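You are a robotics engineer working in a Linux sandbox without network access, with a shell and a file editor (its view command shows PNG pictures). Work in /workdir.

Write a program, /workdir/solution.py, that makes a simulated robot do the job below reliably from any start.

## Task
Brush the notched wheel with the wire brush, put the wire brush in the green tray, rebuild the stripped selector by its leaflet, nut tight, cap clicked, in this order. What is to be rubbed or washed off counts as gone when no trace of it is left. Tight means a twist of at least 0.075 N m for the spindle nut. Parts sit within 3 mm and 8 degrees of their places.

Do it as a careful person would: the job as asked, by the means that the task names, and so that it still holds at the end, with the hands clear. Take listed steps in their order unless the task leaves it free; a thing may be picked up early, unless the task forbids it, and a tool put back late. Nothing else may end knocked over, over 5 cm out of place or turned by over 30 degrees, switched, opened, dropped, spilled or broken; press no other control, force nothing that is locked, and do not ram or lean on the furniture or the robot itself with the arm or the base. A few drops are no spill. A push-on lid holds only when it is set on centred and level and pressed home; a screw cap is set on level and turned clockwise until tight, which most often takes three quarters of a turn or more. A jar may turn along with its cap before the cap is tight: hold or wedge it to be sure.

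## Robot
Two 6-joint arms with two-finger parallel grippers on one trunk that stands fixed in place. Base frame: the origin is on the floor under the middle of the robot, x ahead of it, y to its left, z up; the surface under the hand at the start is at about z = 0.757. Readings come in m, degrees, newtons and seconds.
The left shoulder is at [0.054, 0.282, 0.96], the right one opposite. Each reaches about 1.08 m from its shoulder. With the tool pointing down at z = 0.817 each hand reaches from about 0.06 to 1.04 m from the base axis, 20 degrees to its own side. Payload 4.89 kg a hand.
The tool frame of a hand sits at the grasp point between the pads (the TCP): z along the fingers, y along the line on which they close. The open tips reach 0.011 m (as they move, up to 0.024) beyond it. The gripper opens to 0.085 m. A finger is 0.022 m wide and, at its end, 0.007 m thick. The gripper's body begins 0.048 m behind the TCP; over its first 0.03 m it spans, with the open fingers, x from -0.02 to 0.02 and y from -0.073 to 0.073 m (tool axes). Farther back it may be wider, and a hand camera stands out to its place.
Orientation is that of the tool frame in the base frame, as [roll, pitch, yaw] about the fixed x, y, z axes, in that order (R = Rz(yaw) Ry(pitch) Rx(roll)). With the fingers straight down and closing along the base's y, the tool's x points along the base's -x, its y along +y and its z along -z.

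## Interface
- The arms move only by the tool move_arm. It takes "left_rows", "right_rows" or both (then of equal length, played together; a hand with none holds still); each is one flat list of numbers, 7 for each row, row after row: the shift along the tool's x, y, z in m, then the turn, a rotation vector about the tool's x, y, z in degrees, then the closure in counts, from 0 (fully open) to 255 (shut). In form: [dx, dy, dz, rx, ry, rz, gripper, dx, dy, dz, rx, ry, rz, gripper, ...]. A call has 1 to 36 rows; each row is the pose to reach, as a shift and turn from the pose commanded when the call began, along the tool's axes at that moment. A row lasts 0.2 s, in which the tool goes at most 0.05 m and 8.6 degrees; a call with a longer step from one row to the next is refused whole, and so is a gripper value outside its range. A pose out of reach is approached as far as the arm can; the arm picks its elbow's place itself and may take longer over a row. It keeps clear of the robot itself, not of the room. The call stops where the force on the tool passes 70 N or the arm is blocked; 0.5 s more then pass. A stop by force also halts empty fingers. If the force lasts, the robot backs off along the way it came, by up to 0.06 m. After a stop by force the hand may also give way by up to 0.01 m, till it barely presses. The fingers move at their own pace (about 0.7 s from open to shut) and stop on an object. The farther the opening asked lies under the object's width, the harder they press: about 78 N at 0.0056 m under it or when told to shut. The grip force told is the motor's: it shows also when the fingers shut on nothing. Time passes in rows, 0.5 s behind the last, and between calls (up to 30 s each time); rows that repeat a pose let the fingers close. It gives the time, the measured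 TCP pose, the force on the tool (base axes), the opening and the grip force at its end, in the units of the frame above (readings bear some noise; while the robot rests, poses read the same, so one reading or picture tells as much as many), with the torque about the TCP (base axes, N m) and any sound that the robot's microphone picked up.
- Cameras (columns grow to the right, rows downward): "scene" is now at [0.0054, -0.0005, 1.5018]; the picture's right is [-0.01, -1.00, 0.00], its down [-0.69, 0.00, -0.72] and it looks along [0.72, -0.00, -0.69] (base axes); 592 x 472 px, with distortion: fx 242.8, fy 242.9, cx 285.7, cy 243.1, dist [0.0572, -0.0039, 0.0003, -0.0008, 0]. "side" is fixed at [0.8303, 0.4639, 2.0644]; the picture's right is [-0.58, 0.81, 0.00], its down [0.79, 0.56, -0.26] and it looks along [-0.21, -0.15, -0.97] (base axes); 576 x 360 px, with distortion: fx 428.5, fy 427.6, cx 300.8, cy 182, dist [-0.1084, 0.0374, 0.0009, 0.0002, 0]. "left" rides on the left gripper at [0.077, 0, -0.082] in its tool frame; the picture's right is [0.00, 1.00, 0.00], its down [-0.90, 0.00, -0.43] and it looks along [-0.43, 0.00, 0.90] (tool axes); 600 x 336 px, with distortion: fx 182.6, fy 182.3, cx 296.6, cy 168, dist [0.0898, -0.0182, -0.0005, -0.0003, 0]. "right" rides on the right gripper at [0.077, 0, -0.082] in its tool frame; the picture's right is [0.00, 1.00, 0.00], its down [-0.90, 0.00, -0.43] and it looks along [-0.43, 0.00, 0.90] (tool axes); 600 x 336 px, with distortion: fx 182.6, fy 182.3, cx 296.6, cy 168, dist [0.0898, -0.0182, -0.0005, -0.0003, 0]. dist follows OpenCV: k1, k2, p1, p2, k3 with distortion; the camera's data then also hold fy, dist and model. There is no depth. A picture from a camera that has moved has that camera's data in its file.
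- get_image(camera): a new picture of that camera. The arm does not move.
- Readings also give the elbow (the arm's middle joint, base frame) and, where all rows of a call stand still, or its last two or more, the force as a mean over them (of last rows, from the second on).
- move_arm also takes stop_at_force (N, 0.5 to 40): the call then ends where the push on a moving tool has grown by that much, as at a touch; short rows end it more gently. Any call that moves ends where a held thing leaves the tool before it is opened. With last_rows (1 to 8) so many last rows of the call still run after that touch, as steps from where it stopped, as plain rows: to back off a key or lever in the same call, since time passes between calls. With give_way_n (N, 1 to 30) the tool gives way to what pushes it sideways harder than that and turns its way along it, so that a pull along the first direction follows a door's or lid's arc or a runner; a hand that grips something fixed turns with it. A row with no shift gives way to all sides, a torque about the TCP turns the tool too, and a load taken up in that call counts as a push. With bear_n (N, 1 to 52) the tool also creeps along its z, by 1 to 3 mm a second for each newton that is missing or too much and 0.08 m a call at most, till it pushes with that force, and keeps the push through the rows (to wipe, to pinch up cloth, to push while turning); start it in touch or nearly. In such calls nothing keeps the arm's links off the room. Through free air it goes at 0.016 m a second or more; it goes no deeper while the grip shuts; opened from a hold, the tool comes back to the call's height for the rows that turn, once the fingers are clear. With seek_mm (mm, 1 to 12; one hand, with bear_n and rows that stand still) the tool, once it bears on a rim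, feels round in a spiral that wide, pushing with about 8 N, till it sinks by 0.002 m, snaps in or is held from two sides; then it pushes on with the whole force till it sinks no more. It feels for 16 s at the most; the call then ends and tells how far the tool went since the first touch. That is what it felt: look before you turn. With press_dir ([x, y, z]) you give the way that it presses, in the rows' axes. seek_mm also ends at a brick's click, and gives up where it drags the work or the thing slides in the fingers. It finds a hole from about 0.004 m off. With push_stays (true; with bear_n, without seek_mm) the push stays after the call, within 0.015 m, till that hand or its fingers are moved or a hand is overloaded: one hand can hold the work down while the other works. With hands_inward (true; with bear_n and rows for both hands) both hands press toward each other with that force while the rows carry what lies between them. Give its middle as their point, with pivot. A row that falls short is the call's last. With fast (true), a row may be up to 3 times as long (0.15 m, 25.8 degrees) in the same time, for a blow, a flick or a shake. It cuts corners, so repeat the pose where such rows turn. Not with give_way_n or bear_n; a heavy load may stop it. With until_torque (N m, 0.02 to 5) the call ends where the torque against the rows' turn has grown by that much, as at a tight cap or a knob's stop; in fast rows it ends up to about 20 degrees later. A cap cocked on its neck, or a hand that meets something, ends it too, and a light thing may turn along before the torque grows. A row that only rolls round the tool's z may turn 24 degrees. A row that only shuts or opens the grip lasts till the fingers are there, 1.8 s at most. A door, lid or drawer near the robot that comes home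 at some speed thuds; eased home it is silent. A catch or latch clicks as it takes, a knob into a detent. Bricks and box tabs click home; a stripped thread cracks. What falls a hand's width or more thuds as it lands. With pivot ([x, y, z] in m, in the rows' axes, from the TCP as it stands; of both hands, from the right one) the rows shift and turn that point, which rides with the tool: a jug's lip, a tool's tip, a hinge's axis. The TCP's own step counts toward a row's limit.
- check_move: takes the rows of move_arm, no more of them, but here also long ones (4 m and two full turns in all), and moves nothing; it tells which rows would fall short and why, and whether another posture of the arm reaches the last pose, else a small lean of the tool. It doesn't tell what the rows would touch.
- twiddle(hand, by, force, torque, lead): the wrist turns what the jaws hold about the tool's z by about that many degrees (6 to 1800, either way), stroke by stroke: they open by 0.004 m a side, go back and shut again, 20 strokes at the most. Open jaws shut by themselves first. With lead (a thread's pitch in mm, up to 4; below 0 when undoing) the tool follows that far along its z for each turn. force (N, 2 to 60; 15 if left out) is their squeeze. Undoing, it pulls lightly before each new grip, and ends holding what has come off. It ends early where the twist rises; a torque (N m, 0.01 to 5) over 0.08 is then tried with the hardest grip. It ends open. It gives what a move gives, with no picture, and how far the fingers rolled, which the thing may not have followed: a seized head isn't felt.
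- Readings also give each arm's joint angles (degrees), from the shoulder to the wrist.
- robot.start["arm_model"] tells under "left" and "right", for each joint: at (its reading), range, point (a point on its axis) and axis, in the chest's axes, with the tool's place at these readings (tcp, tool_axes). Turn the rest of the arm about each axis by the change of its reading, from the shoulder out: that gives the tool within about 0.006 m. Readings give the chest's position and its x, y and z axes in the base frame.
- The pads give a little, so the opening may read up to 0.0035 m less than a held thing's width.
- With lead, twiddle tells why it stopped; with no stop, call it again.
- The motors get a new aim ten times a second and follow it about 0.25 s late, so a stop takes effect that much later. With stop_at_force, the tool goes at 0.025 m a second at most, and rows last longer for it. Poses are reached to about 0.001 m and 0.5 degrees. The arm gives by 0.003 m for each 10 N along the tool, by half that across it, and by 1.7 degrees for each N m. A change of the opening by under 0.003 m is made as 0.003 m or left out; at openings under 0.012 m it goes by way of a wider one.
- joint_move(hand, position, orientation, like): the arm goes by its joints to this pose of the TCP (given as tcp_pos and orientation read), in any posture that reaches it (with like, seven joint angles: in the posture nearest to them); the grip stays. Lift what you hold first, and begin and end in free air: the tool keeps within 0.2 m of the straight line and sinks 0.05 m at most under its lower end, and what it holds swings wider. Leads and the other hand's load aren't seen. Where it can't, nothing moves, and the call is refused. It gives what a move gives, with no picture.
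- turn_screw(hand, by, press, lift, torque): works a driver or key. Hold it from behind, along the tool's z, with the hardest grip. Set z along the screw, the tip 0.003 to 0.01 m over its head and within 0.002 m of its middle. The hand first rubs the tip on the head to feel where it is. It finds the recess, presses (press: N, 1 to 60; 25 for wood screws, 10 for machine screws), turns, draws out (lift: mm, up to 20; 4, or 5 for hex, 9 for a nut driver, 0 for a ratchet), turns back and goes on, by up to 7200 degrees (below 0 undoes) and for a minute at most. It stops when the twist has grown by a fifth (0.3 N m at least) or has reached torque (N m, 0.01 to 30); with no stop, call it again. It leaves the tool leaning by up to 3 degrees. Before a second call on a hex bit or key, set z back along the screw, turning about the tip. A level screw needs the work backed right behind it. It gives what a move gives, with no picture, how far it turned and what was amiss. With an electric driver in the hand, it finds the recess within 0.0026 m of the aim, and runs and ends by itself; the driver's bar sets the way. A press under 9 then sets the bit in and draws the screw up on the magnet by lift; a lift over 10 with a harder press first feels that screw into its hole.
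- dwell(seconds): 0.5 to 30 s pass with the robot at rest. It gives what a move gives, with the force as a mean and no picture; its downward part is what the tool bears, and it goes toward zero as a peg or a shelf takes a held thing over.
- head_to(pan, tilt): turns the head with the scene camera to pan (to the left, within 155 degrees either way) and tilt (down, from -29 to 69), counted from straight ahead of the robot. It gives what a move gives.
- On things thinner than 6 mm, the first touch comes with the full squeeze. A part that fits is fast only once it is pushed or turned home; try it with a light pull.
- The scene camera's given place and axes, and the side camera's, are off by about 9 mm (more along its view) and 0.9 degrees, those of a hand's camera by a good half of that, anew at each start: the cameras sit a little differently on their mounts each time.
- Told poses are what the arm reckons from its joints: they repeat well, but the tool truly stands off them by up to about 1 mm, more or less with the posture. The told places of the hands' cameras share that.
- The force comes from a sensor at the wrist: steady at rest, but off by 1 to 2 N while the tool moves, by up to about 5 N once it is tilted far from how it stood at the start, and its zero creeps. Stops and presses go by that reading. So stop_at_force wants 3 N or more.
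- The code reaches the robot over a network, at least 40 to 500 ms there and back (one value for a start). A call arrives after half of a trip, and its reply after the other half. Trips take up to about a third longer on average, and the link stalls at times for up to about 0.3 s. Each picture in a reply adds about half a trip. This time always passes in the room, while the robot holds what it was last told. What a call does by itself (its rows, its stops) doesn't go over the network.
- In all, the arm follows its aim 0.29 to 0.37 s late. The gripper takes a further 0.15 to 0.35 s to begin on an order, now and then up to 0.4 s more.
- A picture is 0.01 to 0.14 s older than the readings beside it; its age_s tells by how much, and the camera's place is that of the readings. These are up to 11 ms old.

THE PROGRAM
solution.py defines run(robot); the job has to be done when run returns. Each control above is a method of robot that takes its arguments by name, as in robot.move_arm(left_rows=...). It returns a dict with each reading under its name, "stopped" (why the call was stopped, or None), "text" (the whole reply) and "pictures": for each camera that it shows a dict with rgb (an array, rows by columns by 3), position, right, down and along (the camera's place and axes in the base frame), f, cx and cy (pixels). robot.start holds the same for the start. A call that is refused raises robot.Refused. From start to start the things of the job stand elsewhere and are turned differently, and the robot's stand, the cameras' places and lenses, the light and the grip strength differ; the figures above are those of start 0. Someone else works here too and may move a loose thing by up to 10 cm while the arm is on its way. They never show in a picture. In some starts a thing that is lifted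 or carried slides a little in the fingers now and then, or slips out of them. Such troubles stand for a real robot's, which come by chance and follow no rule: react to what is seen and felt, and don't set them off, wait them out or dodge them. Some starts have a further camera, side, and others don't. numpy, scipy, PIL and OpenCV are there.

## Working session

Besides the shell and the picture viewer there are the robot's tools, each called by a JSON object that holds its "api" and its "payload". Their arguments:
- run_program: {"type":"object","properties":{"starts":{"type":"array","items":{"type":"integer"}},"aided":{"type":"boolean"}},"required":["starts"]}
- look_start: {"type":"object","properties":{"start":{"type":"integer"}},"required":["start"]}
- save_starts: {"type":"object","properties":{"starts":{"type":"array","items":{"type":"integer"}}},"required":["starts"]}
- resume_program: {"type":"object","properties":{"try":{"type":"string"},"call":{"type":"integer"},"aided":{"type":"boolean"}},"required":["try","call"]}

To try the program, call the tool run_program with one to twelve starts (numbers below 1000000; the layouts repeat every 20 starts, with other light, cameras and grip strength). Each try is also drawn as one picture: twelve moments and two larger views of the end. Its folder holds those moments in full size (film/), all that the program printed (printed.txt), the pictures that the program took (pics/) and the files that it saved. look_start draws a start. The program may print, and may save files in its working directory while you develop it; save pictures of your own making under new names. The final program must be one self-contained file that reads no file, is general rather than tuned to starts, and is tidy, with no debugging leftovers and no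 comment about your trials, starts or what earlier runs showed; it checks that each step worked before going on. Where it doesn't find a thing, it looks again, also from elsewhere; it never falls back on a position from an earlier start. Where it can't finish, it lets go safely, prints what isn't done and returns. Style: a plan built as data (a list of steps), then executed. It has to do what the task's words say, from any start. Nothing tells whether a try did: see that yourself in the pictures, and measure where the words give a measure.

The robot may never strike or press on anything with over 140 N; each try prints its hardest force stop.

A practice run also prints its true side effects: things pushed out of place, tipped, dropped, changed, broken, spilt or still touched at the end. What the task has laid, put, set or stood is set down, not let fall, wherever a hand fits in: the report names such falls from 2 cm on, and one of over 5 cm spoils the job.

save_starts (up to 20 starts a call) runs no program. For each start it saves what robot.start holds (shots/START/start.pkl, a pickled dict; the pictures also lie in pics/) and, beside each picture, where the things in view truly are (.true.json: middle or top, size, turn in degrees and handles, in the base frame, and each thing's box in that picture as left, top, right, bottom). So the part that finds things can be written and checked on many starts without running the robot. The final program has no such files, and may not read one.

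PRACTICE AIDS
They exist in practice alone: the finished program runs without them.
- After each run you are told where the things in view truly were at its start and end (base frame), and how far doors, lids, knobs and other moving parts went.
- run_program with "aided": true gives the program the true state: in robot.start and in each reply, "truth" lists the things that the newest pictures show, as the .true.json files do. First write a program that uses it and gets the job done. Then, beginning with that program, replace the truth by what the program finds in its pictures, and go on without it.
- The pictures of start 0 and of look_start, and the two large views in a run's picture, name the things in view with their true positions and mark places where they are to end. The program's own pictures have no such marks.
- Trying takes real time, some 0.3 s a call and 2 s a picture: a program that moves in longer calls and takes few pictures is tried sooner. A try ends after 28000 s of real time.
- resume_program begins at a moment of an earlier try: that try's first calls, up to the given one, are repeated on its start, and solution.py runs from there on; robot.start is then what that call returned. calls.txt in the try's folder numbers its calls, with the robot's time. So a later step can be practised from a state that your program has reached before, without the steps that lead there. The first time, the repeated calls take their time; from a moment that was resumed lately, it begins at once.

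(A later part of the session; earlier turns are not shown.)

```bash
cd /workdir && cat src/27_kinds.py src/30_find.py src/32_clutter.py src/34_search.py src/40_hand.py
```

```text
def turns(axis, degrees):
    return [turn(axis, d) for d in degrees]


def combined(*choices):
    return [np.linalg.multi_dot([np.eye(4), *poses]) for poses in itertools.product(*choices)]


class Kind:
    """What is known of a loose part.

    head: the middle of its most compact feature; lies: the orientations in which it is looked for;
    rests: the ways in which it lies on a flat top; colour: a test that its pixels pass.
    """

    def __init__(self, model, head, lies, rests, colour):
        self.model, self.head, self.lies, self.rests, self.colour = model, np.array(head), np.array(lies), rests, colour


def is_brass(tint):
    return tint[..., 1] > 0.55


def is_steel(tint):
    return tint[..., 1] < 0.22


def is_black(tint):
    return (tint[..., 1] < 0.15) & (tint[..., 0] < 0.1)


def is_wood(tint):
    return (tint[..., 0] > 0.05) & (tint[..., 1] > 0.17) & (np.abs(tint[..., 2]) < 0.12)


def is_blue(tint):
    return tint[..., 1] < -0.3


def is_green(tint):
    return tint[..., 2] > 0.22


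UPRIGHT = [np.eye(4)]
TILTS = UPRIGHT + [turn(turn(Z, a)[:3, 0], tilt) for tilt in (8, 16, 24) for a in range(0, 360, 30 if tilt > 8 else 60)]
ROLLS = turns(Y, (0, 90, 180, 270))
ALONG_LEVER = [turn(Z, -7)]
KINDS = {
    "wheel": Kind(WHEEL, (0, 0, 15), combined(TILTS, turns(Z, range(0, 360, 12))), UPRIGHT, is_steel),
    "spindle": Kind(SPINDLE, (0, 0, 58), turns(Z, range(0, 180, 15)) + combined(turns(Z, range(0, 360, 5)), [LYING]),
                    UPRIGHT, is_steel),
    "arm": Kind(ARM, (0, 0, 8), combined(turns(Z, range(0, 360, 5)), turns(X, range(-30, 31, 10)), ROLLS), UPRIGHT, is_steel),
    "lever": Kind(LEVER, (0, 0, 5), combined(turns(Z, range(0, 360, 8)), turns(X, range(-36, 37, 9)), ROLLS, ALONG_LEVER),
                  UPRIGHT, is_steel),
    "adjuster": Kind(ADJUSTER, (6, 0, 0), turns(Z, range(0, 360, 10)) + combined(turns(Z, (0, 20, 40)), [LYING]), UPRIGHT, is_brass),
    "shoe": Kind(SHOE, (0, 0, 5), combined(turns(Z, range(0, 180, 10)), [np.eye(4), FRONT, LYING]), UPRIGHT, is_brass),
    "nut": Kind(NUT, (0, 0, 5), turns(Z, range(0, 60, 12)) + combined(turns(Z, range(0, 180, 15)), [FRONT]), UPRIGHT, is_steel),
    "cap": Kind(CAP, (0, 0, 5), UPRIGHT + combined(turns(Z, range(0, 180, 15)), [FRONT]), UPRIGHT, is_black),
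    "spring": Kind(SPRING, (0, 0, 7), UPRIGHT + combined(turns(Z, range(0, 180, 15)), [FRONT]), UPRIGHT, is_black),
}


# ---------------------------------------------------------------- finding things

def colour_map(views, grid, test):
    """For each point of the grid, whether any view shows a colour that passes the test."""
    found = np.zeros(grid.shape[:-1], np.float32)
    for view in views:
        pixels = view.project(grid)
        found[view.sees(pixels) & test(sample(view.tint, pixels))] = 1
    return found


def match_rectangles(views, centre, reach, yaws, rectangles):
    """The level pose at which rectangles (colour test, x range, y range, weight) fit best."""
    best, step, span = (0, None), 4.0, (-reach, reach)
    maps = [colour_map(views, level_grid(shift(*centre), span, span, 0, step), test) for test, *_ in rectangles]
    for yaw in yaws:
        grid = level_grid(turn(Z, yaw), span, span, 0, step)
        fit = 0
        for colour, (_, xs, ys, weight) in zip(maps, rectangles):
            size = int(np.ptp(xs) / step), int(np.ptp(ys) / step)
            colour = sample(colour, (grid[..., :2] + reach) / step, cv2.INTER_NEAREST)
            inside = 1.5 * cv2.blur(colour, size) - 0.5 * cv2.blur(colour, (size[0] + 8, size[1] + 8))
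            fit += weight * ndimage.shift(inside, (-np.mean(ys) / step, -np.mean(xs) / step), order=1)
        cell = np.unravel_index(fit.argmax(), fit.shape)
        if fit[cell] > best[0]:
            best = fit[cell], shift(*centre + grid[cell]) @ turn(Z, yaw)
    return best


def find_board(views, height):
    """The rough pose of the housing, from the wooden board and the blue base on it."""
    fit, pose = match_rectangles(views, (700, 50, height), 700, range(-135, -44, 3),
                                 [(is_wood, *np.multiply(BOARD_SPAN, 0.96), 1.0), (is_blue, (-60, 60), (-40, 50), 0.5)])
    return pose if fit > 0.6 else None


def depth_points(view, others):
    """A point in space for every second pixel (NaN where unsure), by sweeping through depths."""
    def grey(v):
        return blur(np.log(v.rgb.mean(2) + 20), 1.0)

    def mean(image):
        return cv2.blur(image, (5, 5))

    pixels = np.stack(np.meshgrid(*[np.arange(0, n, 2) for n in view.free.shape[::-1]]), -1)
    rays = unit(view.local_rays(pixels) @ view.pose[:3, :3].T)
    here = sample(grey(view), pixels) - 4
    spread = mean(here ** 2) - mean(here) ** 2
    greys = [grey(other) - 4 for other in others]
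    nearness = np.linspace(1 / 800, 1 / 130, 90)
    fits = np.zeros((len(nearness), len(others)) + here.shape, np.float32)
    coarse = cv2.resize(rays, None, fx=0.25, fy=0.25, interpolation=cv2.INTER_AREA)
    for (i, near), (j, other) in itertools.product(enumerate(nearness), enumerate(others)):
        there = cv2.resize(other.project(view.eye + coarse / near).astype(np.float32), here.shape[::-1])
        warped = sample(greys[j], there)
        both = mean(here * warped) - mean(here) * mean(warped)
        fits[i, j] = other.sees(there) * 2 * both / (spread + mean(warped ** 2) - mean(warped) ** 2 + 1e-4)
    fits = np.sort(fits, 1)[:, -2:].mean(1)
    best = fits.argmax(0)
    rival = np.where(np.abs(np.arange(len(fits))[:, None, None] - best) > 4, fits, 0).max(0)
    sure = (fits.max(0) > 0.7) & (1 - fits.max(0) < 0.7 * (1 - rival)) & view.sees(pixels)
    return np.where(sure[..., None], view.eye + rays / nearness[best][..., None], np.nan)


def clutter_points(views):
    """Points on whatever stands about, on which several views of one camera agree."""
    clouds = []
    for view in views:
        others = sorted((v for v in views if length(v.eye - view.eye) > 40), key=lambda v: length(v.eye - view.eye))
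        clouds.append(depth_points(view, others[:4]).astype(np.float32))
    points = np.vstack([cloud[np.isfinite(cloud[..., 0])] for cloud in clouds])
    agree, deny = 0, 0
    for view, cloud in zip(views, clouds):
        pixels, distance = view.project(points), length(points - view.eye)
        beyond = np.where(view.sees(pixels), length(sample(cloud, pixels / 2, cv2.INTER_NEAREST) - view.eye) / distance, 0)
        agree += np.abs(beyond - 1) < 0.025
        deny += beyond > 1.12
    return points[(agree >= 3) & (deny < agree - 1)]


class Relief:
    """The height of everything on the bench, in cells of 1 mm."""

    CORNER, SHAPE = np.array([150, -1000]), (1100, 1900)

    def __init__(self, bench, bodies=(), clutter=None):
        self.bench = bench
        self.z = np.full(self.SHAPE, bench, np.float32)
        if clutter is not None:
            self.add(clutter)
            self.z = self.grown(2)
        for body in bodies:
            self.add(body.world(body.model.skin))
        self.z = cv2.morphologyEx(self.z, cv2.MORPH_CLOSE, np.ones((3, 3)))

    def cells(self, points):
        return tuple(np.clip(points[..., i] - self.CORNER[i] + 0.5, 0, self.SHAPE[i] - 1).astype(np.int32) for i in (0, 1))

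    def add(self, points):
        np.maximum.at(self.z, self.cells(points), points[:, 2].astype(np.float32))

    def grown(self, margin):
        return cv2.dilate(self.z, cv2.getStructuringElement(cv2.MORPH_ELLIPSE, (2 * margin + 1,) * 2))

    @cached_property
    def support(self):
        return cv2.erode(self.z, np.ones((3, 3)))

    def lift(self, points):
        """How far each set of points has to rise to rest on what lies under it."""
        return (self.support[self.cells(points)] - points[..., 2]).max(-1)


def best_views(views, point, radius, count):
    merit = [view.shows(point, radius) ** 2 / length(view.eye - point) for view in views]
    return [views[i] for i in np.argsort(merit)[::-1][:count] if merit[i] > 0.4 * max(merit)]


def compact_spots(views, relief, grid, count):
    """Places over the grid where the views agree on edges of many directions, as round a small part."""
    ground = relief.support[relief.cells(grid)]
    corner_maps = [blur(np.abs(v.edge_field), 3.5) - np.abs(blur(v.edge_field, 3.5)) for v in views]
    layers = []
    for height in (7, 16):
        points = np.dstack([grid[..., :2], blur(ground, 2) + height])
        total, weights = 0, 1e-3
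        for view, corner_map in zip(views, corner_maps):
            pixels = view.project(points)
            weight = view.sees(pixels) * (150 / length(points - view.eye)) ** 3
            total, weights = total + weight * np.sqrt(sample(corner_map, pixels).clip(0)), weights + weight
        layers.append(total / (weights + 0.1))
    merit = np.max(layers, 0).astype(np.float32)
    peaks = (merit == cv2.dilate(merit, np.ones((7, 7)))) & (ground < relief.bench + 25)
    return points[peaks][np.argsort(-merit[peaks])[:count]] - 8 * Z


def guess_poses(kind, scale, spot, views, relief, reach=6.0):
    """Bodies of this kind, with their heads near the spot, whose edges match the views best."""
    model, lies = kind.model, kind.lies[:, :3, :3]
    offsets = level_grid(np.eye(4), *[(-reach, reach + 0.1)] * 2, 0, 1.5).reshape(-1, 3)
    places = (spot + offsets[length(offsets) <= reach + 0.1]).astype(np.float32)
    feelers = ((model.feelers - kind.head) * scale @ lies.transpose(0, 2, 1)).astype(np.float32)
    lifts = relief.lift(places[:, None, None] + feelers)
    centres = lifts + (lies @ (model.mass_centre - kind.head))[:, 2] * scale
    place, lie = np.nonzero(centres < centres.min(1, keepdims=True) + 0.3 * model.radius + 2)
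    heads = places[place] + lifts[place, lie, None] * Z
    directions, all_points, all_tangents = model.aspects
    fit = 0
    for view in views:
        aspect = (unit(view.eye - spot) @ lies @ directions.T).argmax(1)
        points = spot + (all_points[aspect] - kind.head) * scale @ lies.transpose(0, 2, 1)
        pixels = view.project(points)
        along = unit(view.project(points + all_tangents[aspect] @ lies.transpose(0, 2, 1)) - pixels)
        phase = -((along[..., 0] - 1j * along[..., 1]) ** 2).astype(np.complex64)
        pixels = pixels.astype(np.float32)[lie] + (view.project(heads) - view.project(spot) + 0.5).astype(np.float32)[:, None]
        index = pixels[..., 1].astype(np.int32) * view.free.shape[1] + pixels[..., 0].astype(np.int32)
        fit += (view.soft_edges.take(index, mode="clip") * phase[lie]).real.mean(1) / len(views)
    bodies = []
    while len(bodies) < 4 and fit.max() > 0:
        best = fit.argmax()
        bodies.append(Body(model, shift(*heads[best]) @ kind.lies[lie[best]] @ shift(*-kind.head * scale), scale))
        bodies[-1].score = fit[best] * colour_share(kind, bodies[-1], views)
        fit[(np.einsum("nij,ij->n", lies, lies[lie[best]]) > 2.6)[lie]] = 0
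    return bodies


def colour_share(kind, body, views):
    inside = body.world(body.model.skin[::len(body.model.skin) // 150])
    shares = [kind.colour(sample(view.tint, view.project(inside))).mean() for view in views]
    return np.clip(0.2 + np.mean(shares) / 0.7, 0, 1)


def rate(body, views, blockers=()):
    """How well the body's edges show in the views: 0 for not at all, 1 for all of them plainly."""
    total, weights = 0, 10.0
    for view in views:
        _, pixels, normals, outline, _ = body.edges(view, blockers)
        if len(pixels):
            field = sample(view.edge_field.view(np.float32).reshape(*view.free.shape, 2), pixels) @ [1, 1j]
            weight = np.where(outline, 1, 0.4)
            total, weights = total + weight @ (field * (normals @ [1, -1j]) ** 2).real, weights + weight.sum()
    return total / weights


def search(kind, scale, spots, views, relief, tries=10):
    """The bodies of this kind that fit best at these spots, best first."""
    guesses = []
    for spot in spots:
        near = best_views(views, spot, 12, 3)
        if len(near) > 1:
            guesses += guess_poses(kind, scale, spot, near, relief)
    bodies = []
    for guess in sorted(guesses, key=lambda body: -body.score)[:tries]:
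        near = best_views(views, guess.middle, guess.model.radius, 5)
        body = refine(guess, near, np.diag([3, 3, 1, 5, 5, 10, 0]), (2.5, 2, 2, 1.5, 1.5))
        afloat = max(abs(relief.lift(body.world(body.model.feelers))) - 2, 0)
        body.score = rate(body, near) * colour_share(kind, body, near) / (1 + (afloat / 6) ** 2)
        bodies.append(body)
    return sorted(bodies, key=lambda body: -body.score)


# ---------------------------------------------------------------- hands

DOWN = np.diag([-1.0, 1.0, -1.0, 1.0])


class Trouble(Exception):
    """A step did not work out."""


def pointing(place, yaw=0.0, lean=0.0):
    """A tool pose with the fingers down; lean swings them away from the hand's camera."""
    return shift(*place) @ turn(Z, yaw) @ turn(Y, -lean) @ DOWN


def camera_at(place, yaw=0.0, lean=0.0):
    """The tool pose that brings the hand's camera to this place."""
    return pointing(place, yaw, lean) @ shift(*-MOUNT[:3, 3])


def swing_and_twist(pose):
    """Split a tool orientation into a lean (rotation vector) and a yaw of the upright tool."""
    axis = np.cross(-Z, pose[:3, 2])
    swing = unit(axis) * angle(-Z, pose[:3, 2])
    return swing, heading((turn(-swing) @ pose @ DOWN)[:3, 0])


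class Hand:
    def __init__(self, robot, name):
        self.robot, self.name = robot, name
        self.fix = np.eye(4)
        self.opening = FULL_GAP
        self.read(robot.start)
        self.aim = self.pose
        self.base = (np.array(robot.start["arm_model"][name]["point"][0]) + robot.start["chest position"]) * 1000

    def read(self, reply):
        self.reply = reply
        self.pose = shift(*np.array(reply[self.name + "_tcp_pos"]) * 1000)
        self.pose[:3, :3] = Rotation.from_euler("xyz", reply[self.name + "_orientation"], degrees=True).as_matrix()
        self.gap = reply[self.name + "_finger_gap"] * 1000
        self.squeeze = reply[self.name + "_finger_force"]
        self.force = np.array(reply[self.name + "_wrist_force"], float)
        self.torque = np.array(reply[self.name + "_torque"], float)
        return reply

    def yaw(self, pose):
        """The tool's yaw, counted through the middle of the wrist's range."""
        out = pose[:3, 3] - 242 * pose[:3, 2] - self.base
        middle = heading(out) + np.sign(self.base[1]) * np.degrees(np.arcsin(min(1, 133 / length(out[:2]))))
        return middle + wrap(swing_and_twist(pose)[1] - middle), middle

    def path(self, start, goal, step, spin):
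        (swing_a, _), (swing_b, _) = swing_and_twist(start), swing_and_twist(goal)
        yaw_a, yaw_b = self.yaw(start)[0], self.yaw(goal)[0]
        turning = np.hypot(length(swing_b - swing_a), yaw_b - yaw_a)
        count = int(max(length(goal[:3, 3] - start[:3, 3]) / step, turning / spin)) + 1
        return [shift(*start[:3, 3] * (1 - t) + goal[:3, 3] * t) @ turn(swing_a * (1 - t) + swing_b * t)
                @ turn(Z, yaw_a * (1 - t) + yaw_b * t) @ DOWN for t in np.arange(1, count + 1) / count]

    def play(self, poses, **options):
        """Send tool poses as rows; the reply's "stopped" tells whether they were cut short."""
        for first in range(0, len(poses), 36):
            batch = poses[first:first + 36]
            counts = float(np.clip(255 * (1 - self.opening / FULL_GAP), 0, 255))
            steps = [inv(self.aim) @ pose for pose in batch]
            rows = [float(v) for s in steps for v in (*s[:3, 3] / 1000, *rotvec(s), counts)]
            reply = self.read(self.robot.move_arm(**{self.name + "_rows": rows}, **options))
            miss = inv(batch[-1]) @ self.pose
            steady = not reply["stopped"] and length(miss[:3, 3]) < 1.5 and length(steps[-1][:3, 3]) < 80
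            self.aim = batch[-1] @ nudge(0.35 * np.r_[miss[:3, 3], rotvec(miss)]) if steady else self.pose
            if reply["stopped"]:
                break
        return reply

    def move(self, *goals, step=40.0, spin=7.0, opening=None, **options):
        if opening is not None:
            self.opening = opening
        poses = []
        for start, goal in zip((self.aim, *goals), goals):
            poses += self.path(start, goal, step, spin)
        while poses:
            turned = [length(rotvec(inv(self.aim) @ pose)) > 160 for pose in poses[:36]]
            count = turned.index(True) if any(turned) else 36
            reply = self.play(poses[:count], **options)
            poses = [] if reply["stopped"] else poses[count:]
        return reply

    def grip(self, opening):
        self.opening = opening
        return self.play([self.aim])

    def look(self):
        picture = self.robot.get_image(camera=self.name)["pictures"][self.name]
        return View(picture, self.fix, self.pose, self.gap)
```

```bash
cd /workdir && for f in x/dbg.py x/cal.py x/e4.py x/e6.py x/e7.py x/e8.py x/e9.py dev.py t.py t2.py tab.py sh.py; do echo "#### $f"; cat $f; done
```

```text
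#### x/dbg.py
import pickle
np.set_printoptions(precision=2,suppress=True,linewidth=150)
def LOG(*a):
    with open('log.txt','a') as f: print(*a,file=f)
def SAVE(name,v):
    d=dict(v.__dict__); d['rgb']=d['rgb'].astype(np.uint8); d.pop('tint',0); d.pop('edge_field',0); d.pop('soft_edges',0); d.pop('free',0)
    pickle.dump(d,open(name+'.pkl','wb')); return v
def TRUTH(rep): return {t['name']:t for t in rep.get('truth',[]) if 'centre' in t}
def EXTRA(rep):
    return ' | '.join(l for l in rep['text'].split('\n') if not l.startswith(('clock','left_','right_','chest','head pan','left joints','right joints')))
#### x/cal.py
def setup(robot):
    robot.start.setdefault("arm_model",{"left":{"point":[[.06,.42,0]]},"right":{"point":[[.06,-.42,0]]}})
    T=TRUTH(robot.start); L=Hand(robot,'left'); R=Hand(robot,'right')
    B=shift(721.5,182.85,766)@turn(Z,-87.84)
    R.fix=nudge([2.41,0.3,-1.06,-0.03,-0.28,0.17]);L.fix=nudge([-1.6,0.75,-2.19,-0.29,-0.09,-0.08])
    return T,L,R,B
def up(p,d): return shift(0,0,d)@p
def ST(tag,h,F=np.eye(4)):
    LOG(tag,apply(inv(F),h.pose[:3,3]),'gap %.1f sq %.0f'%(h.gap,h.squeeze),'F',h.force,'T',h.torque,'t',h.reply['clock'],EXTRA(h.reply)[:260])
def G(x,y,z,yaw,w): return pointing([x,y,z+tip_reach(w)],yaw)
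def TP(robot,name):
    t=TRUTH(robot.get_image(camera='scene'))[name]; LOG(name,t['centre'],t['yaw'],t['tilt'],t['foot_top_z'],{k:v for k,v in t.items() if k not in('centre','yaw','tilt','foot_top_z','name','box','size')})
    return shift(t['centre'][0]*1000,t['centre'][1]*1000,t['foot_top_z'][0]*1000)@turn(Z,t['yaw'])
def fitat(L,name,model,P,free=LEVEL,yaw=0,h=200):
    c=P[:3,3];vs=[]
    for i,d in enumerate(((-70,-50,h),(-70,50,h))):
        L.move(camera_at(c+apply(turn(Z,yaw),d),yaw,0),opening=85);vs.append(SAVE(f'{name}{i}',L.look()))
    b=refine(Body(model,P),vs,free);LOG(name,'fit',(b.pose-P)[:3,3],rotvec(b.pose@inv(P)));return b,vs
def take(L,name,b,vs,g,w,free=LEVEL,lift=120):
    L.move(up(b.pose@g,90),up(b.pose@g,25),opening=w+30);vs.append(SAVE(name+'2',L.look()));b2=refine(b,vs,free);LOG(name,'near',(b2.pose-b.pose)[:3,3],rotvec(b2.pose@inv(b.pose)));b=b2
    L.grip(w+8);L.move(b.pose@g,step=6,stop_at_force=10);ST('at',L,b.pose);L.grip(0);ST('shut',L,b.pose)
    rel=inv(L.pose)@b.pose;rel[1,3]=0;rel[:3,:3]=inv(g)[:3,:3]
    L.move(up(L.aim,25),step=6);L.move(up(L.aim,lift-25));ST('up',L,b.pose);return rel
def inhand(L,name,model,rel):
    v=SAVE(name,L.look());Rt=L.pose[:3,:3]
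    for fr in ([np.r_[3*Rt[:,0],0,0,0,0],np.r_[3*Rt[:,1],0,0,0,0],np.r_[3*Rt[:,2],0,0,0,0],np.r_[0,0,0,10*Rt[:,1],0]],[np.r_[3*Rt[:,0],0,0,0,0],np.r_[3*Rt[:,1],0,0,0,0]]):
        b=refine(Body(model,L.pose@rel),[v],np.array(fr));r=inv(L.pose)@b.pose;LOG(name,'inhand',(r-rel)[:3,3],rotvec(r@inv(rel)))
def PS(tag,L,rel,B):
    p=inv(B)@L.pose@rel;LOG(tag,p[:3,3],rotvec(p),'gap %.1f'%L.gap,'F',L.force,'T',L.torque,'t',L.reply['clock'],EXTRA(L.reply)[:300])
def TB(robot,B,*names):
    for t in robot.get_image(camera='left')['truth']:
        if t['name'].split()[-1] in names and 'size' in t: LOG('  true',t['name'],apply(inv(B),np.array(t['centre'])*1000),'yaw',wrap(t['yaw']+88),'tilt',t['tilt'],np.array(t['foot_top_z'])*1000-766)
#### x/e4.py
def run(robot):
    LOG(list(robot.start))
    T,L,R,B=setup(robot); R.opening=0
    gw=G(0,0,11,162,22); gb=G(60,0,12,0,18)
    g=shift(475,98,757)@turn(Z,92)@gw
    L.move(up(g,150),up(g,30),opening=30);L.move(g,step=10);L.grip(0);L.move(up(g,250),step=20);ST('wheel',L)
    if L.gap<15: return
    W3=shift(680,0,1020)@turn(Z,-45)@turn(Y,-90)@turn(Z,180)
    L.move(W3@gw);ST('wheel',L);LOG(inv(W3@gw)@L.pose)
    F=shift(*apply(W3,[-38.5,0,5]))@turn(Z,45)
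    def bf(s,z,y=0): return F@shift(-s,y,z)@gb
    R.move(bf(0,60,-100),bf(0,30,-25));SAVE('f0',R.look())
    for k,f in enumerate((5,10)):
        R.move(bf(70,30),bf(70,8));R.move(bf(70,-8),step=1.5,stop_at_force=4);ST('touch',R,F)
        for _ in range(2):
            z=apply(inv(F),R.pose[:3,3])[2]-gb[2,3]
            R.play([bf(70+22*np.sin(i*np.pi/3),z) for i in range(1,37)],bear_n=f);ST('rub',R,F)
        R.move(bf(70,30),bf(0,30,-25));SAVE(f'f{k+1}',R.look());SAVE(f'l{k+1}',L.look())
#### x/e6.py
def run(robot):
    T,L,R,B=setup(robot)
    R.move(pointing([500,-300,1000]));L.move(pointing([600,200,950],0))
    out=[]
    for i in range(10):
        L.read(robot.move_arm(left_rows=[.005,.005,.005,0,0,0,0,.0002,.0002,.0002,0,0,0,0]));out.append(L.pose[:3,3].copy())
    LOG(np.array(out).T)
    b,vs=fitat(L,'arm',ARM,shift(591,217,766)@turn(Z,29)@shift(0,21.6,0))
    g=G(0,-42,1.5,90,12);rel=take(L,'arm',b,vs,g,12,lift=60)
    def at(x,y,z,a=0): return B@shift(x,y,z)@turn(Z,a)@inv(rel)
    L.move(at(0,-60,60),at(0,-40,27));inhand(L,'arm3',ARM,rel)
    L.move(at(0,-36,27));L.move(at(0,-36,20),step=1,stop_at_force=3);PS('floor',L,rel,B)
    z=(inv(B)@L.pose@rel)[2,3]
    L.move(at(0,-36,z+1.5));L.move(at(0,6,z+1.5),step=2,stop_at_force=4);PS('in',L,rel,B);SAVE('arm4',L.look())
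    L.move(at(0,0,z+1.5));L.move(at(0,0,z-3),step=1,stop_at_force=3);PS('down',L,rel,B)
    L.grip(22);L.move(up(L.aim,70),step=15);TB(robot,B,'arm')
    L.move(camera_at(apply(B,[0,0,215]),0,0),opening=85);SAVE('bore',L.look())
    b,vs=fitat(L,'sp',SPINDLE,shift(740,-26,766)@turn(Z,-88),yaw=-60,h=220)
    g=G(0,0,45,0,8.2)@np.eye(4);g=turn(Z,90)@g;rel=take(L,'sp',b,vs,g,8.2,lift=100)
    L.move(at(0,0,100),at(0,0,66));inhand(L,'sp3',SPINDLE,rel)
    L.move(at(0,0,18),step=2,stop_at_force=5);PS('in',L,rel,B);SAVE('sp4',L.look());TB(robot,B,'arm','spindle')
#### x/e7.py
def run(robot):
    T,L,R,B=setup(robot);L.opening=0
    def at(x,y,z,a=0): return B@shift(x,y,z)@turn(Z,a)@inv(rel)
    rel=inv(turn(Z,90)@G(0,0,45,0,8.2))
    L.play([L.aim]*3,bear_n=10,seek_mm=2);PS('seek',L,rel,B)
    L.grip(20);L.move(up(L.aim,60),step=15);TB(robot,B,'arm','spindle')
    b,vs=fitat(L,'wh',WHEEL,shift(730,53,774)@turn(Z,92),yaw=0,h=210)
    g=G(0,0,11,-18,22);rel=take(L,'wh',b,vs,g,22,lift=110)
    L.move(at(0,0,118),at(0,0,94));inhand(L,'wh3',WHEEL,rel)
    L.move(at(0,0,58),step=2,stop_at_force=5);PS('in',L,rel,B);SAVE('wh4',L.look())
    if (inv(B)@L.pose@rel)[2,3]>67: L.play([L.aim]*3,bear_n=10,seek_mm=3);PS('seek',L,rel,B)
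    L.grip(30);L.move(up(L.aim,30),step=15);L.grip(60);TB(robot,B,'arm','spindle','wheel');SAVE('wh5',L.look());L.move(up(L.aim,50))
    b,vs=fitat(L,'nut',NUT,shift(658,345,766)@turn(Z,174),yaw=0,h=200)
    g=G(0,0,2,180,13);rel=take(L,'nut',b,vs,g,13,lift=110)
    L.move(at(0,0,110,-90),at(0,0,95,-90));inhand(L,'nut3',NUT,rel)
    L.move(at(0,0,78,-90),step=1.5,stop_at_force=4);PS('on',L,rel,B);TB(robot,B,'nut');SAVE('nut4',L.look())
    for i in range(3):
        L.read(robot.twiddle(hand='left',by=1080,force=15,torque=0.1,lead=1.25));L.aim=L.pose;PS('tw',L,rel,B);LOG(EXTRA(L.reply),L.reply['stopped'],[k for k in L.reply if not k.startswith(('left','right'))]);TB(robot,B,'nut','wheel','arm');SAVE(f'nut{5+i}',L.look())
        if L.reply['stopped']: break
#### x/e8.py
def run(robot):
    T,L,R,B=setup(robot);L.opening=21
    def at(x,y,z,a=0): return B@shift(x,y,z)@turn(Z,a)@inv(rel)
    rel=inv(G(0,0,11.5,-18,22))
    L.move(up(L.aim,20),at(0,0.4,95,-11),opening=30);L.move(at(0,0.4,65.5,-11),step=6,stop_at_force=8);L.grip(20.5);PS('held',L,rel,B);L.move(at(0,0.4,65.5,-1),spin=2);PS('turned',L,rel,B);L.grip(30);L.move(up(L.aim,60),step=15);TB(robot,B,'nut','wheel','arm','spindle')
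    b,vs=fitat(L,'sp',SPRING,shift(659,444,766),yaw=0,h=200)
    g=G(-3,0,5,0,13);rel=take(L,'sp',b,vs,g,13,lift=110)
    L.move(at(*POST,110,-31),at(*POST,94,-31));inhand(L,'sp3',SPRING,rel)
    L.move(at(*POST,58,-31),step=2,stop_at_force=4);PS('in',L,rel,B)
    L.grip(20);L.move(up(L.aim,35),step=15);L.grip(60);TB(robot,B,'spring');SAVE('sp5',L.look());L.move(up(L.aim,50))
    P=shift(750,412,772)@turn(Z,-177)@turn(X,-18)@shift(*-LEVER.middle)@shift(0,0,-1)
    b,vs=fitat(L,'lv',LEVER,P,FREE,yaw=0,h=170)
    g=G(0,0,1.5,90+7,14);rel=take(L,'lv',b,vs,g,14,FREE,lift=120)
    L.move(at(*POST,115,-6),at(*POST,94,-6));inhand(L,'lv3',LEVER,rel)
    L.move(at(*POST,70,-6),step=2,stop_at_force=4);PS('in',L,rel,B);TB(robot,B,'lever')
    if (inv(B)@L.pose@rel)[2,3]>80: L.play([L.aim]*3,bear_n=8,seek_mm=3);PS('seek',L,rel,B)
    L.move(L.aim@turn(Z,-6),spin=2);PS('swung',L,rel,B)
    L.grip(22);L.move(up(L.aim,35),step=15);L.grip(60);TB(robot,B,'lever','wheel');SAVE('lv5',L.look());L.move(up(L.aim,50))
    b,vs=fitat(L,'cap',CAP,shift(731,367,766),yaw=0,h=200)
    g=G(0,0,2,0,14);rel=take(L,'cap',b,vs,g,14,lift=110)
    L.move(at(*POST,110,90),at(*POST,94,90));inhand(L,'cap3',CAP,rel)
    L.move(at(*POST,80,90),step=1.5,stop_at_force=4);PS('on',L,rel,B);TB(robot,B,'cap')
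    for f in (8,16,30):
        L.play([L.aim]*6,bear_n=f);PS('press',L,rel,B);TB(robot,B,'cap');LOG([k for k in L.reply if not k.startswith(('left','right'))])
        if 'click' in L.reply['text']: break
    L.grip(22);L.move(up(L.aim,25),step=15);L.grip(60);TB(robot,B,'lever','wheel','cap','spring');SAVE('cap5',L.look());L.move(up(L.aim,50))
    b,vs=fitat(L,'sh',SHOE,shift(598,114,766)@turn(Z,14),yaw=0,h=210)
    g=G(0,-6,2,90,18);rel=take(L,'sh',b,vs,g,18,lift=110)
    L.move(at(*PIN,110),at(*PIN,48),step=15);inhand(L,'sh3',SHOE,rel)
    L.move(at(*PIN,30),step=1.5,stop_at_force=4);PS('on',L,rel,B);TB(robot,B,'shoe','arm')
    if (inv(B)@L.pose@rel)[2,3]>37: L.play([L.aim]*3,bear_n=8,seek_mm=3);PS('seek',L,rel,B)
    L.grip(26);L.move(up(L.aim,70),step=15);L.grip(60);TB(robot,B,'shoe','arm');SAVE('sh5',L.look());L.move(up(L.aim,20))
    for k,p in enumerate(((630,-25.5),(632,-90))):
        b,vs=fitat(L,f'ad{k}',ADJUSTER,shift(*p,771.5)@turn(Z,-88),yaw=0,h=210)
        g=G(13.5,0,-3.5,180,12.7);rel=take(L,f'ad{k}',b,vs,g,12.7,lift=90)
        _,y,z=SOCKETS[k]
        def ad(x,dz=0): return B@shift(x,y,z+dz)@turn(X,30)@inv(rel)
        L.move(ad(100,30),ad(80));inhand(L,f'ad{k}3',ADJUSTER,rel)
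        L.move(ad(58),step=1.5,stop_at_force=5);PS('in',L,rel,B);TB(robot,B,'adjuster');SAVE(f'ad{k}4',L.look())
        if (inv(B)@L.pose@rel)[0,3]>65: L.play([L.aim]*3,bear_n=8,seek_mm=3,press_dir=[-1,0,0]);PS('seek',L,rel,B)
        if (inv(B)@L.pose@rel)[0,3]>65: return
        L.grip(18);L.move(L.aim@shift(0,0,-40),step=10);L.grip(60);TB(robot,B,'adjuster','housing');SAVE(f'ad{k}5',L.look())
#### x/e9.py
GRAIN_VIEWS=[((0,0,150),0,-22),((0,-90,160),0,35),((-60,0,145),-85,15),((0,-20,250),0,0),((60,0,145),85,15),((0,20,150),60,-22)]
def run(robot):
    L=Hand(robot,'left');R=Hand(robot,'right')
    B=find_board([View(p) for n,p in robot.start['pictures'].items() if n!='side'],768)
    def cam(p,yaw=0,lean=0): return B@camera_at(p,yaw+90,lean)
    park={L:B@pointing((-250,-280,330),90),R:B@pointing((560,-250,330),90)}
    R.move(up(R.aim,max(0,1100-R.aim[2,3])),park[R])
    L.move(up(L.aim,max(0,1100-L.aim[2,3])),B@pointing((60,-200,330),90))
    out={'B':B}
    for h in (L,R):
        vs=[]
        for i,(p,yaw,lean) in enumerate(GRAIN_VIEWS):
            h.move(cam(np.add(p,(60 if h is L else 200,-220,0)),yaw,lean));vs.append(h.look())
        r=calibrate(vs,apply(B,(60 if h is L else 200,-220,-9)))
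        for i,v in enumerate(vs): SAVE(f'c{h.name[0]}{i}',v)
        if r is None: LOG('no cal');return
        h.fix=r[0];out[h.name]=r;LOG(h.name,r[0][:3,3],rotvec(r[0]),r[1]);B[2,3]=r[1]+8.7
        if h is L: spots=[((x,-190,175),0,0) for x in (260,130,0,-130,-240)]+[((x,-40,215),0,0) for x in (-240,-130,0,130,260)]
        else: spots=[((x,y,270),0,lean) for x,y,lean in ((400,-150,0),(560,-130,0),(470,30,0),(370,90,10),(270,100,10),(170,80,10),(270,0,0))]
        for i,s in enumerate(spots):
            if i==0 or i==5: h.move(up(h.aim,max(1,cam(*s)[2,3]-h.aim[2,3])))
            h.move(cam(*s));SAVE(f's{h.name[0]}{i}',h.look())
            if length((h.pose-cam(*s))[:3,3])>3 or EXTRA(h.reply): LOG(h.name,i,(h.pose-cam(*s))[:3,3],EXTRA(h.reply))
        h.move(B@pointing((260,-200,330),90),park[h])
        if h is L: R.move(B@pointing((200,-200,330),90))
    pickle.dump(out,open('cal.pkl','wb'))
#### dev.py
import glob,pickle,time,sys,json,os,re
for _f in sorted(glob.glob('/workdir/src/*.py')): exec(compile(open(_f).read(),_f,'exec'))
np.set_printoptions(precision=2,suppress=True,linewidth=170)
def load(f):
    v=View.__new__(View); v.__dict__.update(pickle.load(open(f if f.endswith('.pkl') else f+'.pkl','rb'))); v.rgb=v.rgb.astype(np.float32); v.correct(inv(v.told)@v.pose); return v
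def crop(v,P,mm=20,size=300,pts=(),aspect=1.0,gamma=0.8):
    P=np.array(P,float);uv=v.project(P);half=mm*v.focal[0]/((P-v.eye)@v.pose[:3,2]);S=size/2/half
    M=np.array([[-1/S,0,uv[0]+half],[0,-1/S,uv[1]+half*aspect]])
    im=cv2.warpAffine(v.rgb,M,(size,int(size*aspect)),flags=cv2.INTER_CUBIC|cv2.WARP_INVERSE_MAP)
    im=np.ascontiguousarray((255*(im.clip(0,255)/255)**gamma).astype(np.uint8)[...,::-1])
    for Q,col in zip(pts,[(0,0,255),(0,255,0),(255,255,0),(255,0,255)]):
        for u in v.project(np.array(Q,float).reshape(-1,3)):
            x,y=(M[:,2]-u)*S
            if 0<=x<size-1 and 0<=y<im.shape[0]-1: im[int(y):int(y)+2,int(x):int(x)+2]=col
    return im
def whole(v): return v.rgb[::-1,::-1,::-1].astype(np.uint8)
def grid(ims,n):
    ims=list(ims);h=max(i.shape[0] for i in ims);w=max(i.shape[1] for i in ims)
    ims=[cv2.copyMakeBorder(np.ascontiguousarray(i),0,h-i.shape[0],0,w-i.shape[1],0) for i in ims]
    while len(ims)%n: ims.append(np.zeros_like(ims[0]))
    return np.vstack([np.hstack(ims[i:i+n]) for i in range(0,len(ims),n)])
def label(im,t):
    im=np.ascontiguousarray(im);cv2.putText(im,str(t),(3,13),0,0.45,(0,255,255),1,cv2.LINE_AA);return im
def show(ims,n,f='a'): cv2.imwrite(f'/workdir/v/{f}.png',grid(ims,n))
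def truth(s):
    T={}
    for f in glob.glob(f'/workdir/shots/{s%20}/pics/*.true.json'):
        for t in json.load(open(f))['things']:
            if 'centre' in t and 'size' in t:
                n=t['name'].split()[-1];t['c']=np.array(t['centre'])*1000
                if n=='adjuster' and n in T and length(T[n]['c']-t['c'])>10: n='adjuster2'
                T[n]=t
    return T
def rect(v,F,xs,ys,z=0,res=0.2,g=10,gamma=0.8):
    rgb,_=v.colours(level_grid(F,xs,ys,z,res));im=np.ascontiguousarray((255*(rgb/255)**gamma).astype(np.uint8)[::-1,:,::-1])
    if g:
        for x in range(-(-xs[0]//g)*g,xs[1],g):
            for y in range(-(-ys[0]//g)*g,ys[1],g): cv2.circle(im,(int((x-xs[0])/res),im.shape[0]-1-int((y-ys[0])/res)),1 if x or y else 3,(0,0,255) if x%(5*g) or y%(5*g) else (0,255,255),-1)
    return im
def TB(s):
    h=truth(s)['housing'];return shift(*h['c'][:2],h['foot_top_z'][0]*1000)@turn(Z,h['yaw'])@shift(0,-1.5,0)
def views(s,pat='s*'): return [load(f) for f in sorted(glob.glob(sorted(glob.glob(f'/workdir/runs/*_start{s}'))[-1]+f'/{pat}.pkl')) if 'cal.pkl' not in f]
#### t.py
from dev import *
for s in map(int,sys.argv[1:]):
    vs=views(s,'sl*')+(views(s,'sr*') if s!=105 else []);T=truth(s)
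    z,bp,sc,hp,tp=pickle.load(open(f'runs/018_start{s}/world.p','rb'))
    t=time.time();rel=Relief(z,[Body(BOARD,bp,sc),Body(HOUSING,hp,sc)])
    spots=compact_spots(vs,rel,level_grid(bp,(-360,380),(-220,120),0,2),40)
    print(s,'%.1fs'%(time.time()-t),' '.join('%s#%d(%.0f)'%(n[:4],(d:=length(spots[:,:2]-T[n]['c'][:2])).argmin(),d.min()) for n in list(KINDS)+['adjuster2']))
    for n,k in KINDS.items():
        if n=='spindle': continue
        t=time.time();bs=search(k,sc,spots[:30],vs,rel);out=[]
        for b in bs:
            w=min(T,key=lambda m:length(T[m]['c']-b.middle));d=length(T[w]['c']-b.middle)
            out.append('%s:%.0f t%.0f %.2f'%(w[:4] if d<30 else '-',min(d,99),angle(b.pose[:3,2],Z),b.score))
        print('   ',n,'t%d'%T[n]['tilt'],'%.1fs'%(time.time()-t),' | '.join(out[:5]))
#### t2.py
from dev import *
B=shift(721.5,182.85,766)@turn(Z,-87.84);T=truth(0)
rel=Relief(757,[Body(BOARD,B),Body(HOUSING,B)])
def rate2(body,views):
    tot=w=0
    for v in views:
        _,px,n,o,_=body.edges(v)
        if not len(px): continue
        off,tr=find_edges(v,px,n,1.5)
        f=sample(v.edge_field.view(np.float32).reshape(*v.free.shape,2),px+n*off[:,None])@[1,1j]
        c=(f*(n@[1,-1j])**2).real/(abs(f)+1e-6)
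        e=tr*np.exp(-.5*(off/.6)**2)*c.clip(0)**4
        ww=np.where(o,1,.6);tot+=ww@e;w+=ww.sum()
    return tot/w
for n,ks in (('lever',['lever','arm','nut']),('arm',['arm','lever']),('nut',['nut','cap','spring']),('cap',['nut','cap','spring']),('spring',['nut','cap','spring']),('shoe',['shoe','adjuster'])):
    vs=[load(f'runs/007_start0/{n}{i}') for i in range(4)]
    print(n,[(int(length(v.eye-T[n]['c'])),int(angle(v.eye-T[n]['c'],Z))) for v in vs])
    r=24 if n=='arm' else 16 if n=='lever' else 0
    spots=level_grid(shift(*T[n]['c']),(-r,r+1),(-r,r+1),0,8).reshape(-1,3)
    for k in ks:
        bs=search(KINDS[k],1,spots,vs,rel)
        print('   ',k,' | '.join('d%.0f t%.0f %.2f %.2f'%(length(T[n]['c']-b.middle),angle(b.pose[:3,2],Z),b.score,rate2(b,vs)) for b in bs[:6]))
#### tab.py
import json,glob,numpy as np,collections
T=collections.defaultdict(list)
import sys
for i in map(int,sys.argv[1:]):
    th={}
    for f in glob.glob(f'shots/{i}/pics/*.true.json'):
        for t in json.load(open(f))['things']:
            if 'centre' in t: th[(t['name'],tuple(t['centre']))]=t
    b=[t for t in th.values() if t['name']=='selector housing'][0]
    a=np.radians(b['yaw']);R=np.array([[np.cos(a),np.sin(a)],[-np.sin(a),np.cos(a)]])
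    for t in th.values():
        p=R@(np.array(t['centre'][:2])-b['centre'][:2])
        if t is b: p=np.array(b['centre'][:2])
        z0=b['foot_top_z'][0]
        if 'size' in t:
            T[t['name']].append(f"{i}: {np.round(p*1000).astype(int).tolist()} s{[int(round(x*1000)) for x in t['size']]} y{int((t['yaw']-(b['yaw'] if t is not b else 0)+180)%360-180)} t{t['tilt']} z{[int(round((z-(z0 if t is not b else 0))*1000)) for z in t['foot_top_z']]}".replace(', ',','))
for k,v in T.items():
    print(k); print(' | '.join(v if k!='cable adjuster' else v[:8]))
#### sh.py
from dev import *
d=sorted(glob.glob('runs/'+sys.argv[1]+'*'))[-1]
ims=[]
for n in sys.argv[2:]:
    v=load(f'{d}/{n}'); ims.append(label(crop(v,apply(v.tool,[0,0,30]),50,380),n))
show(ims,4)
```

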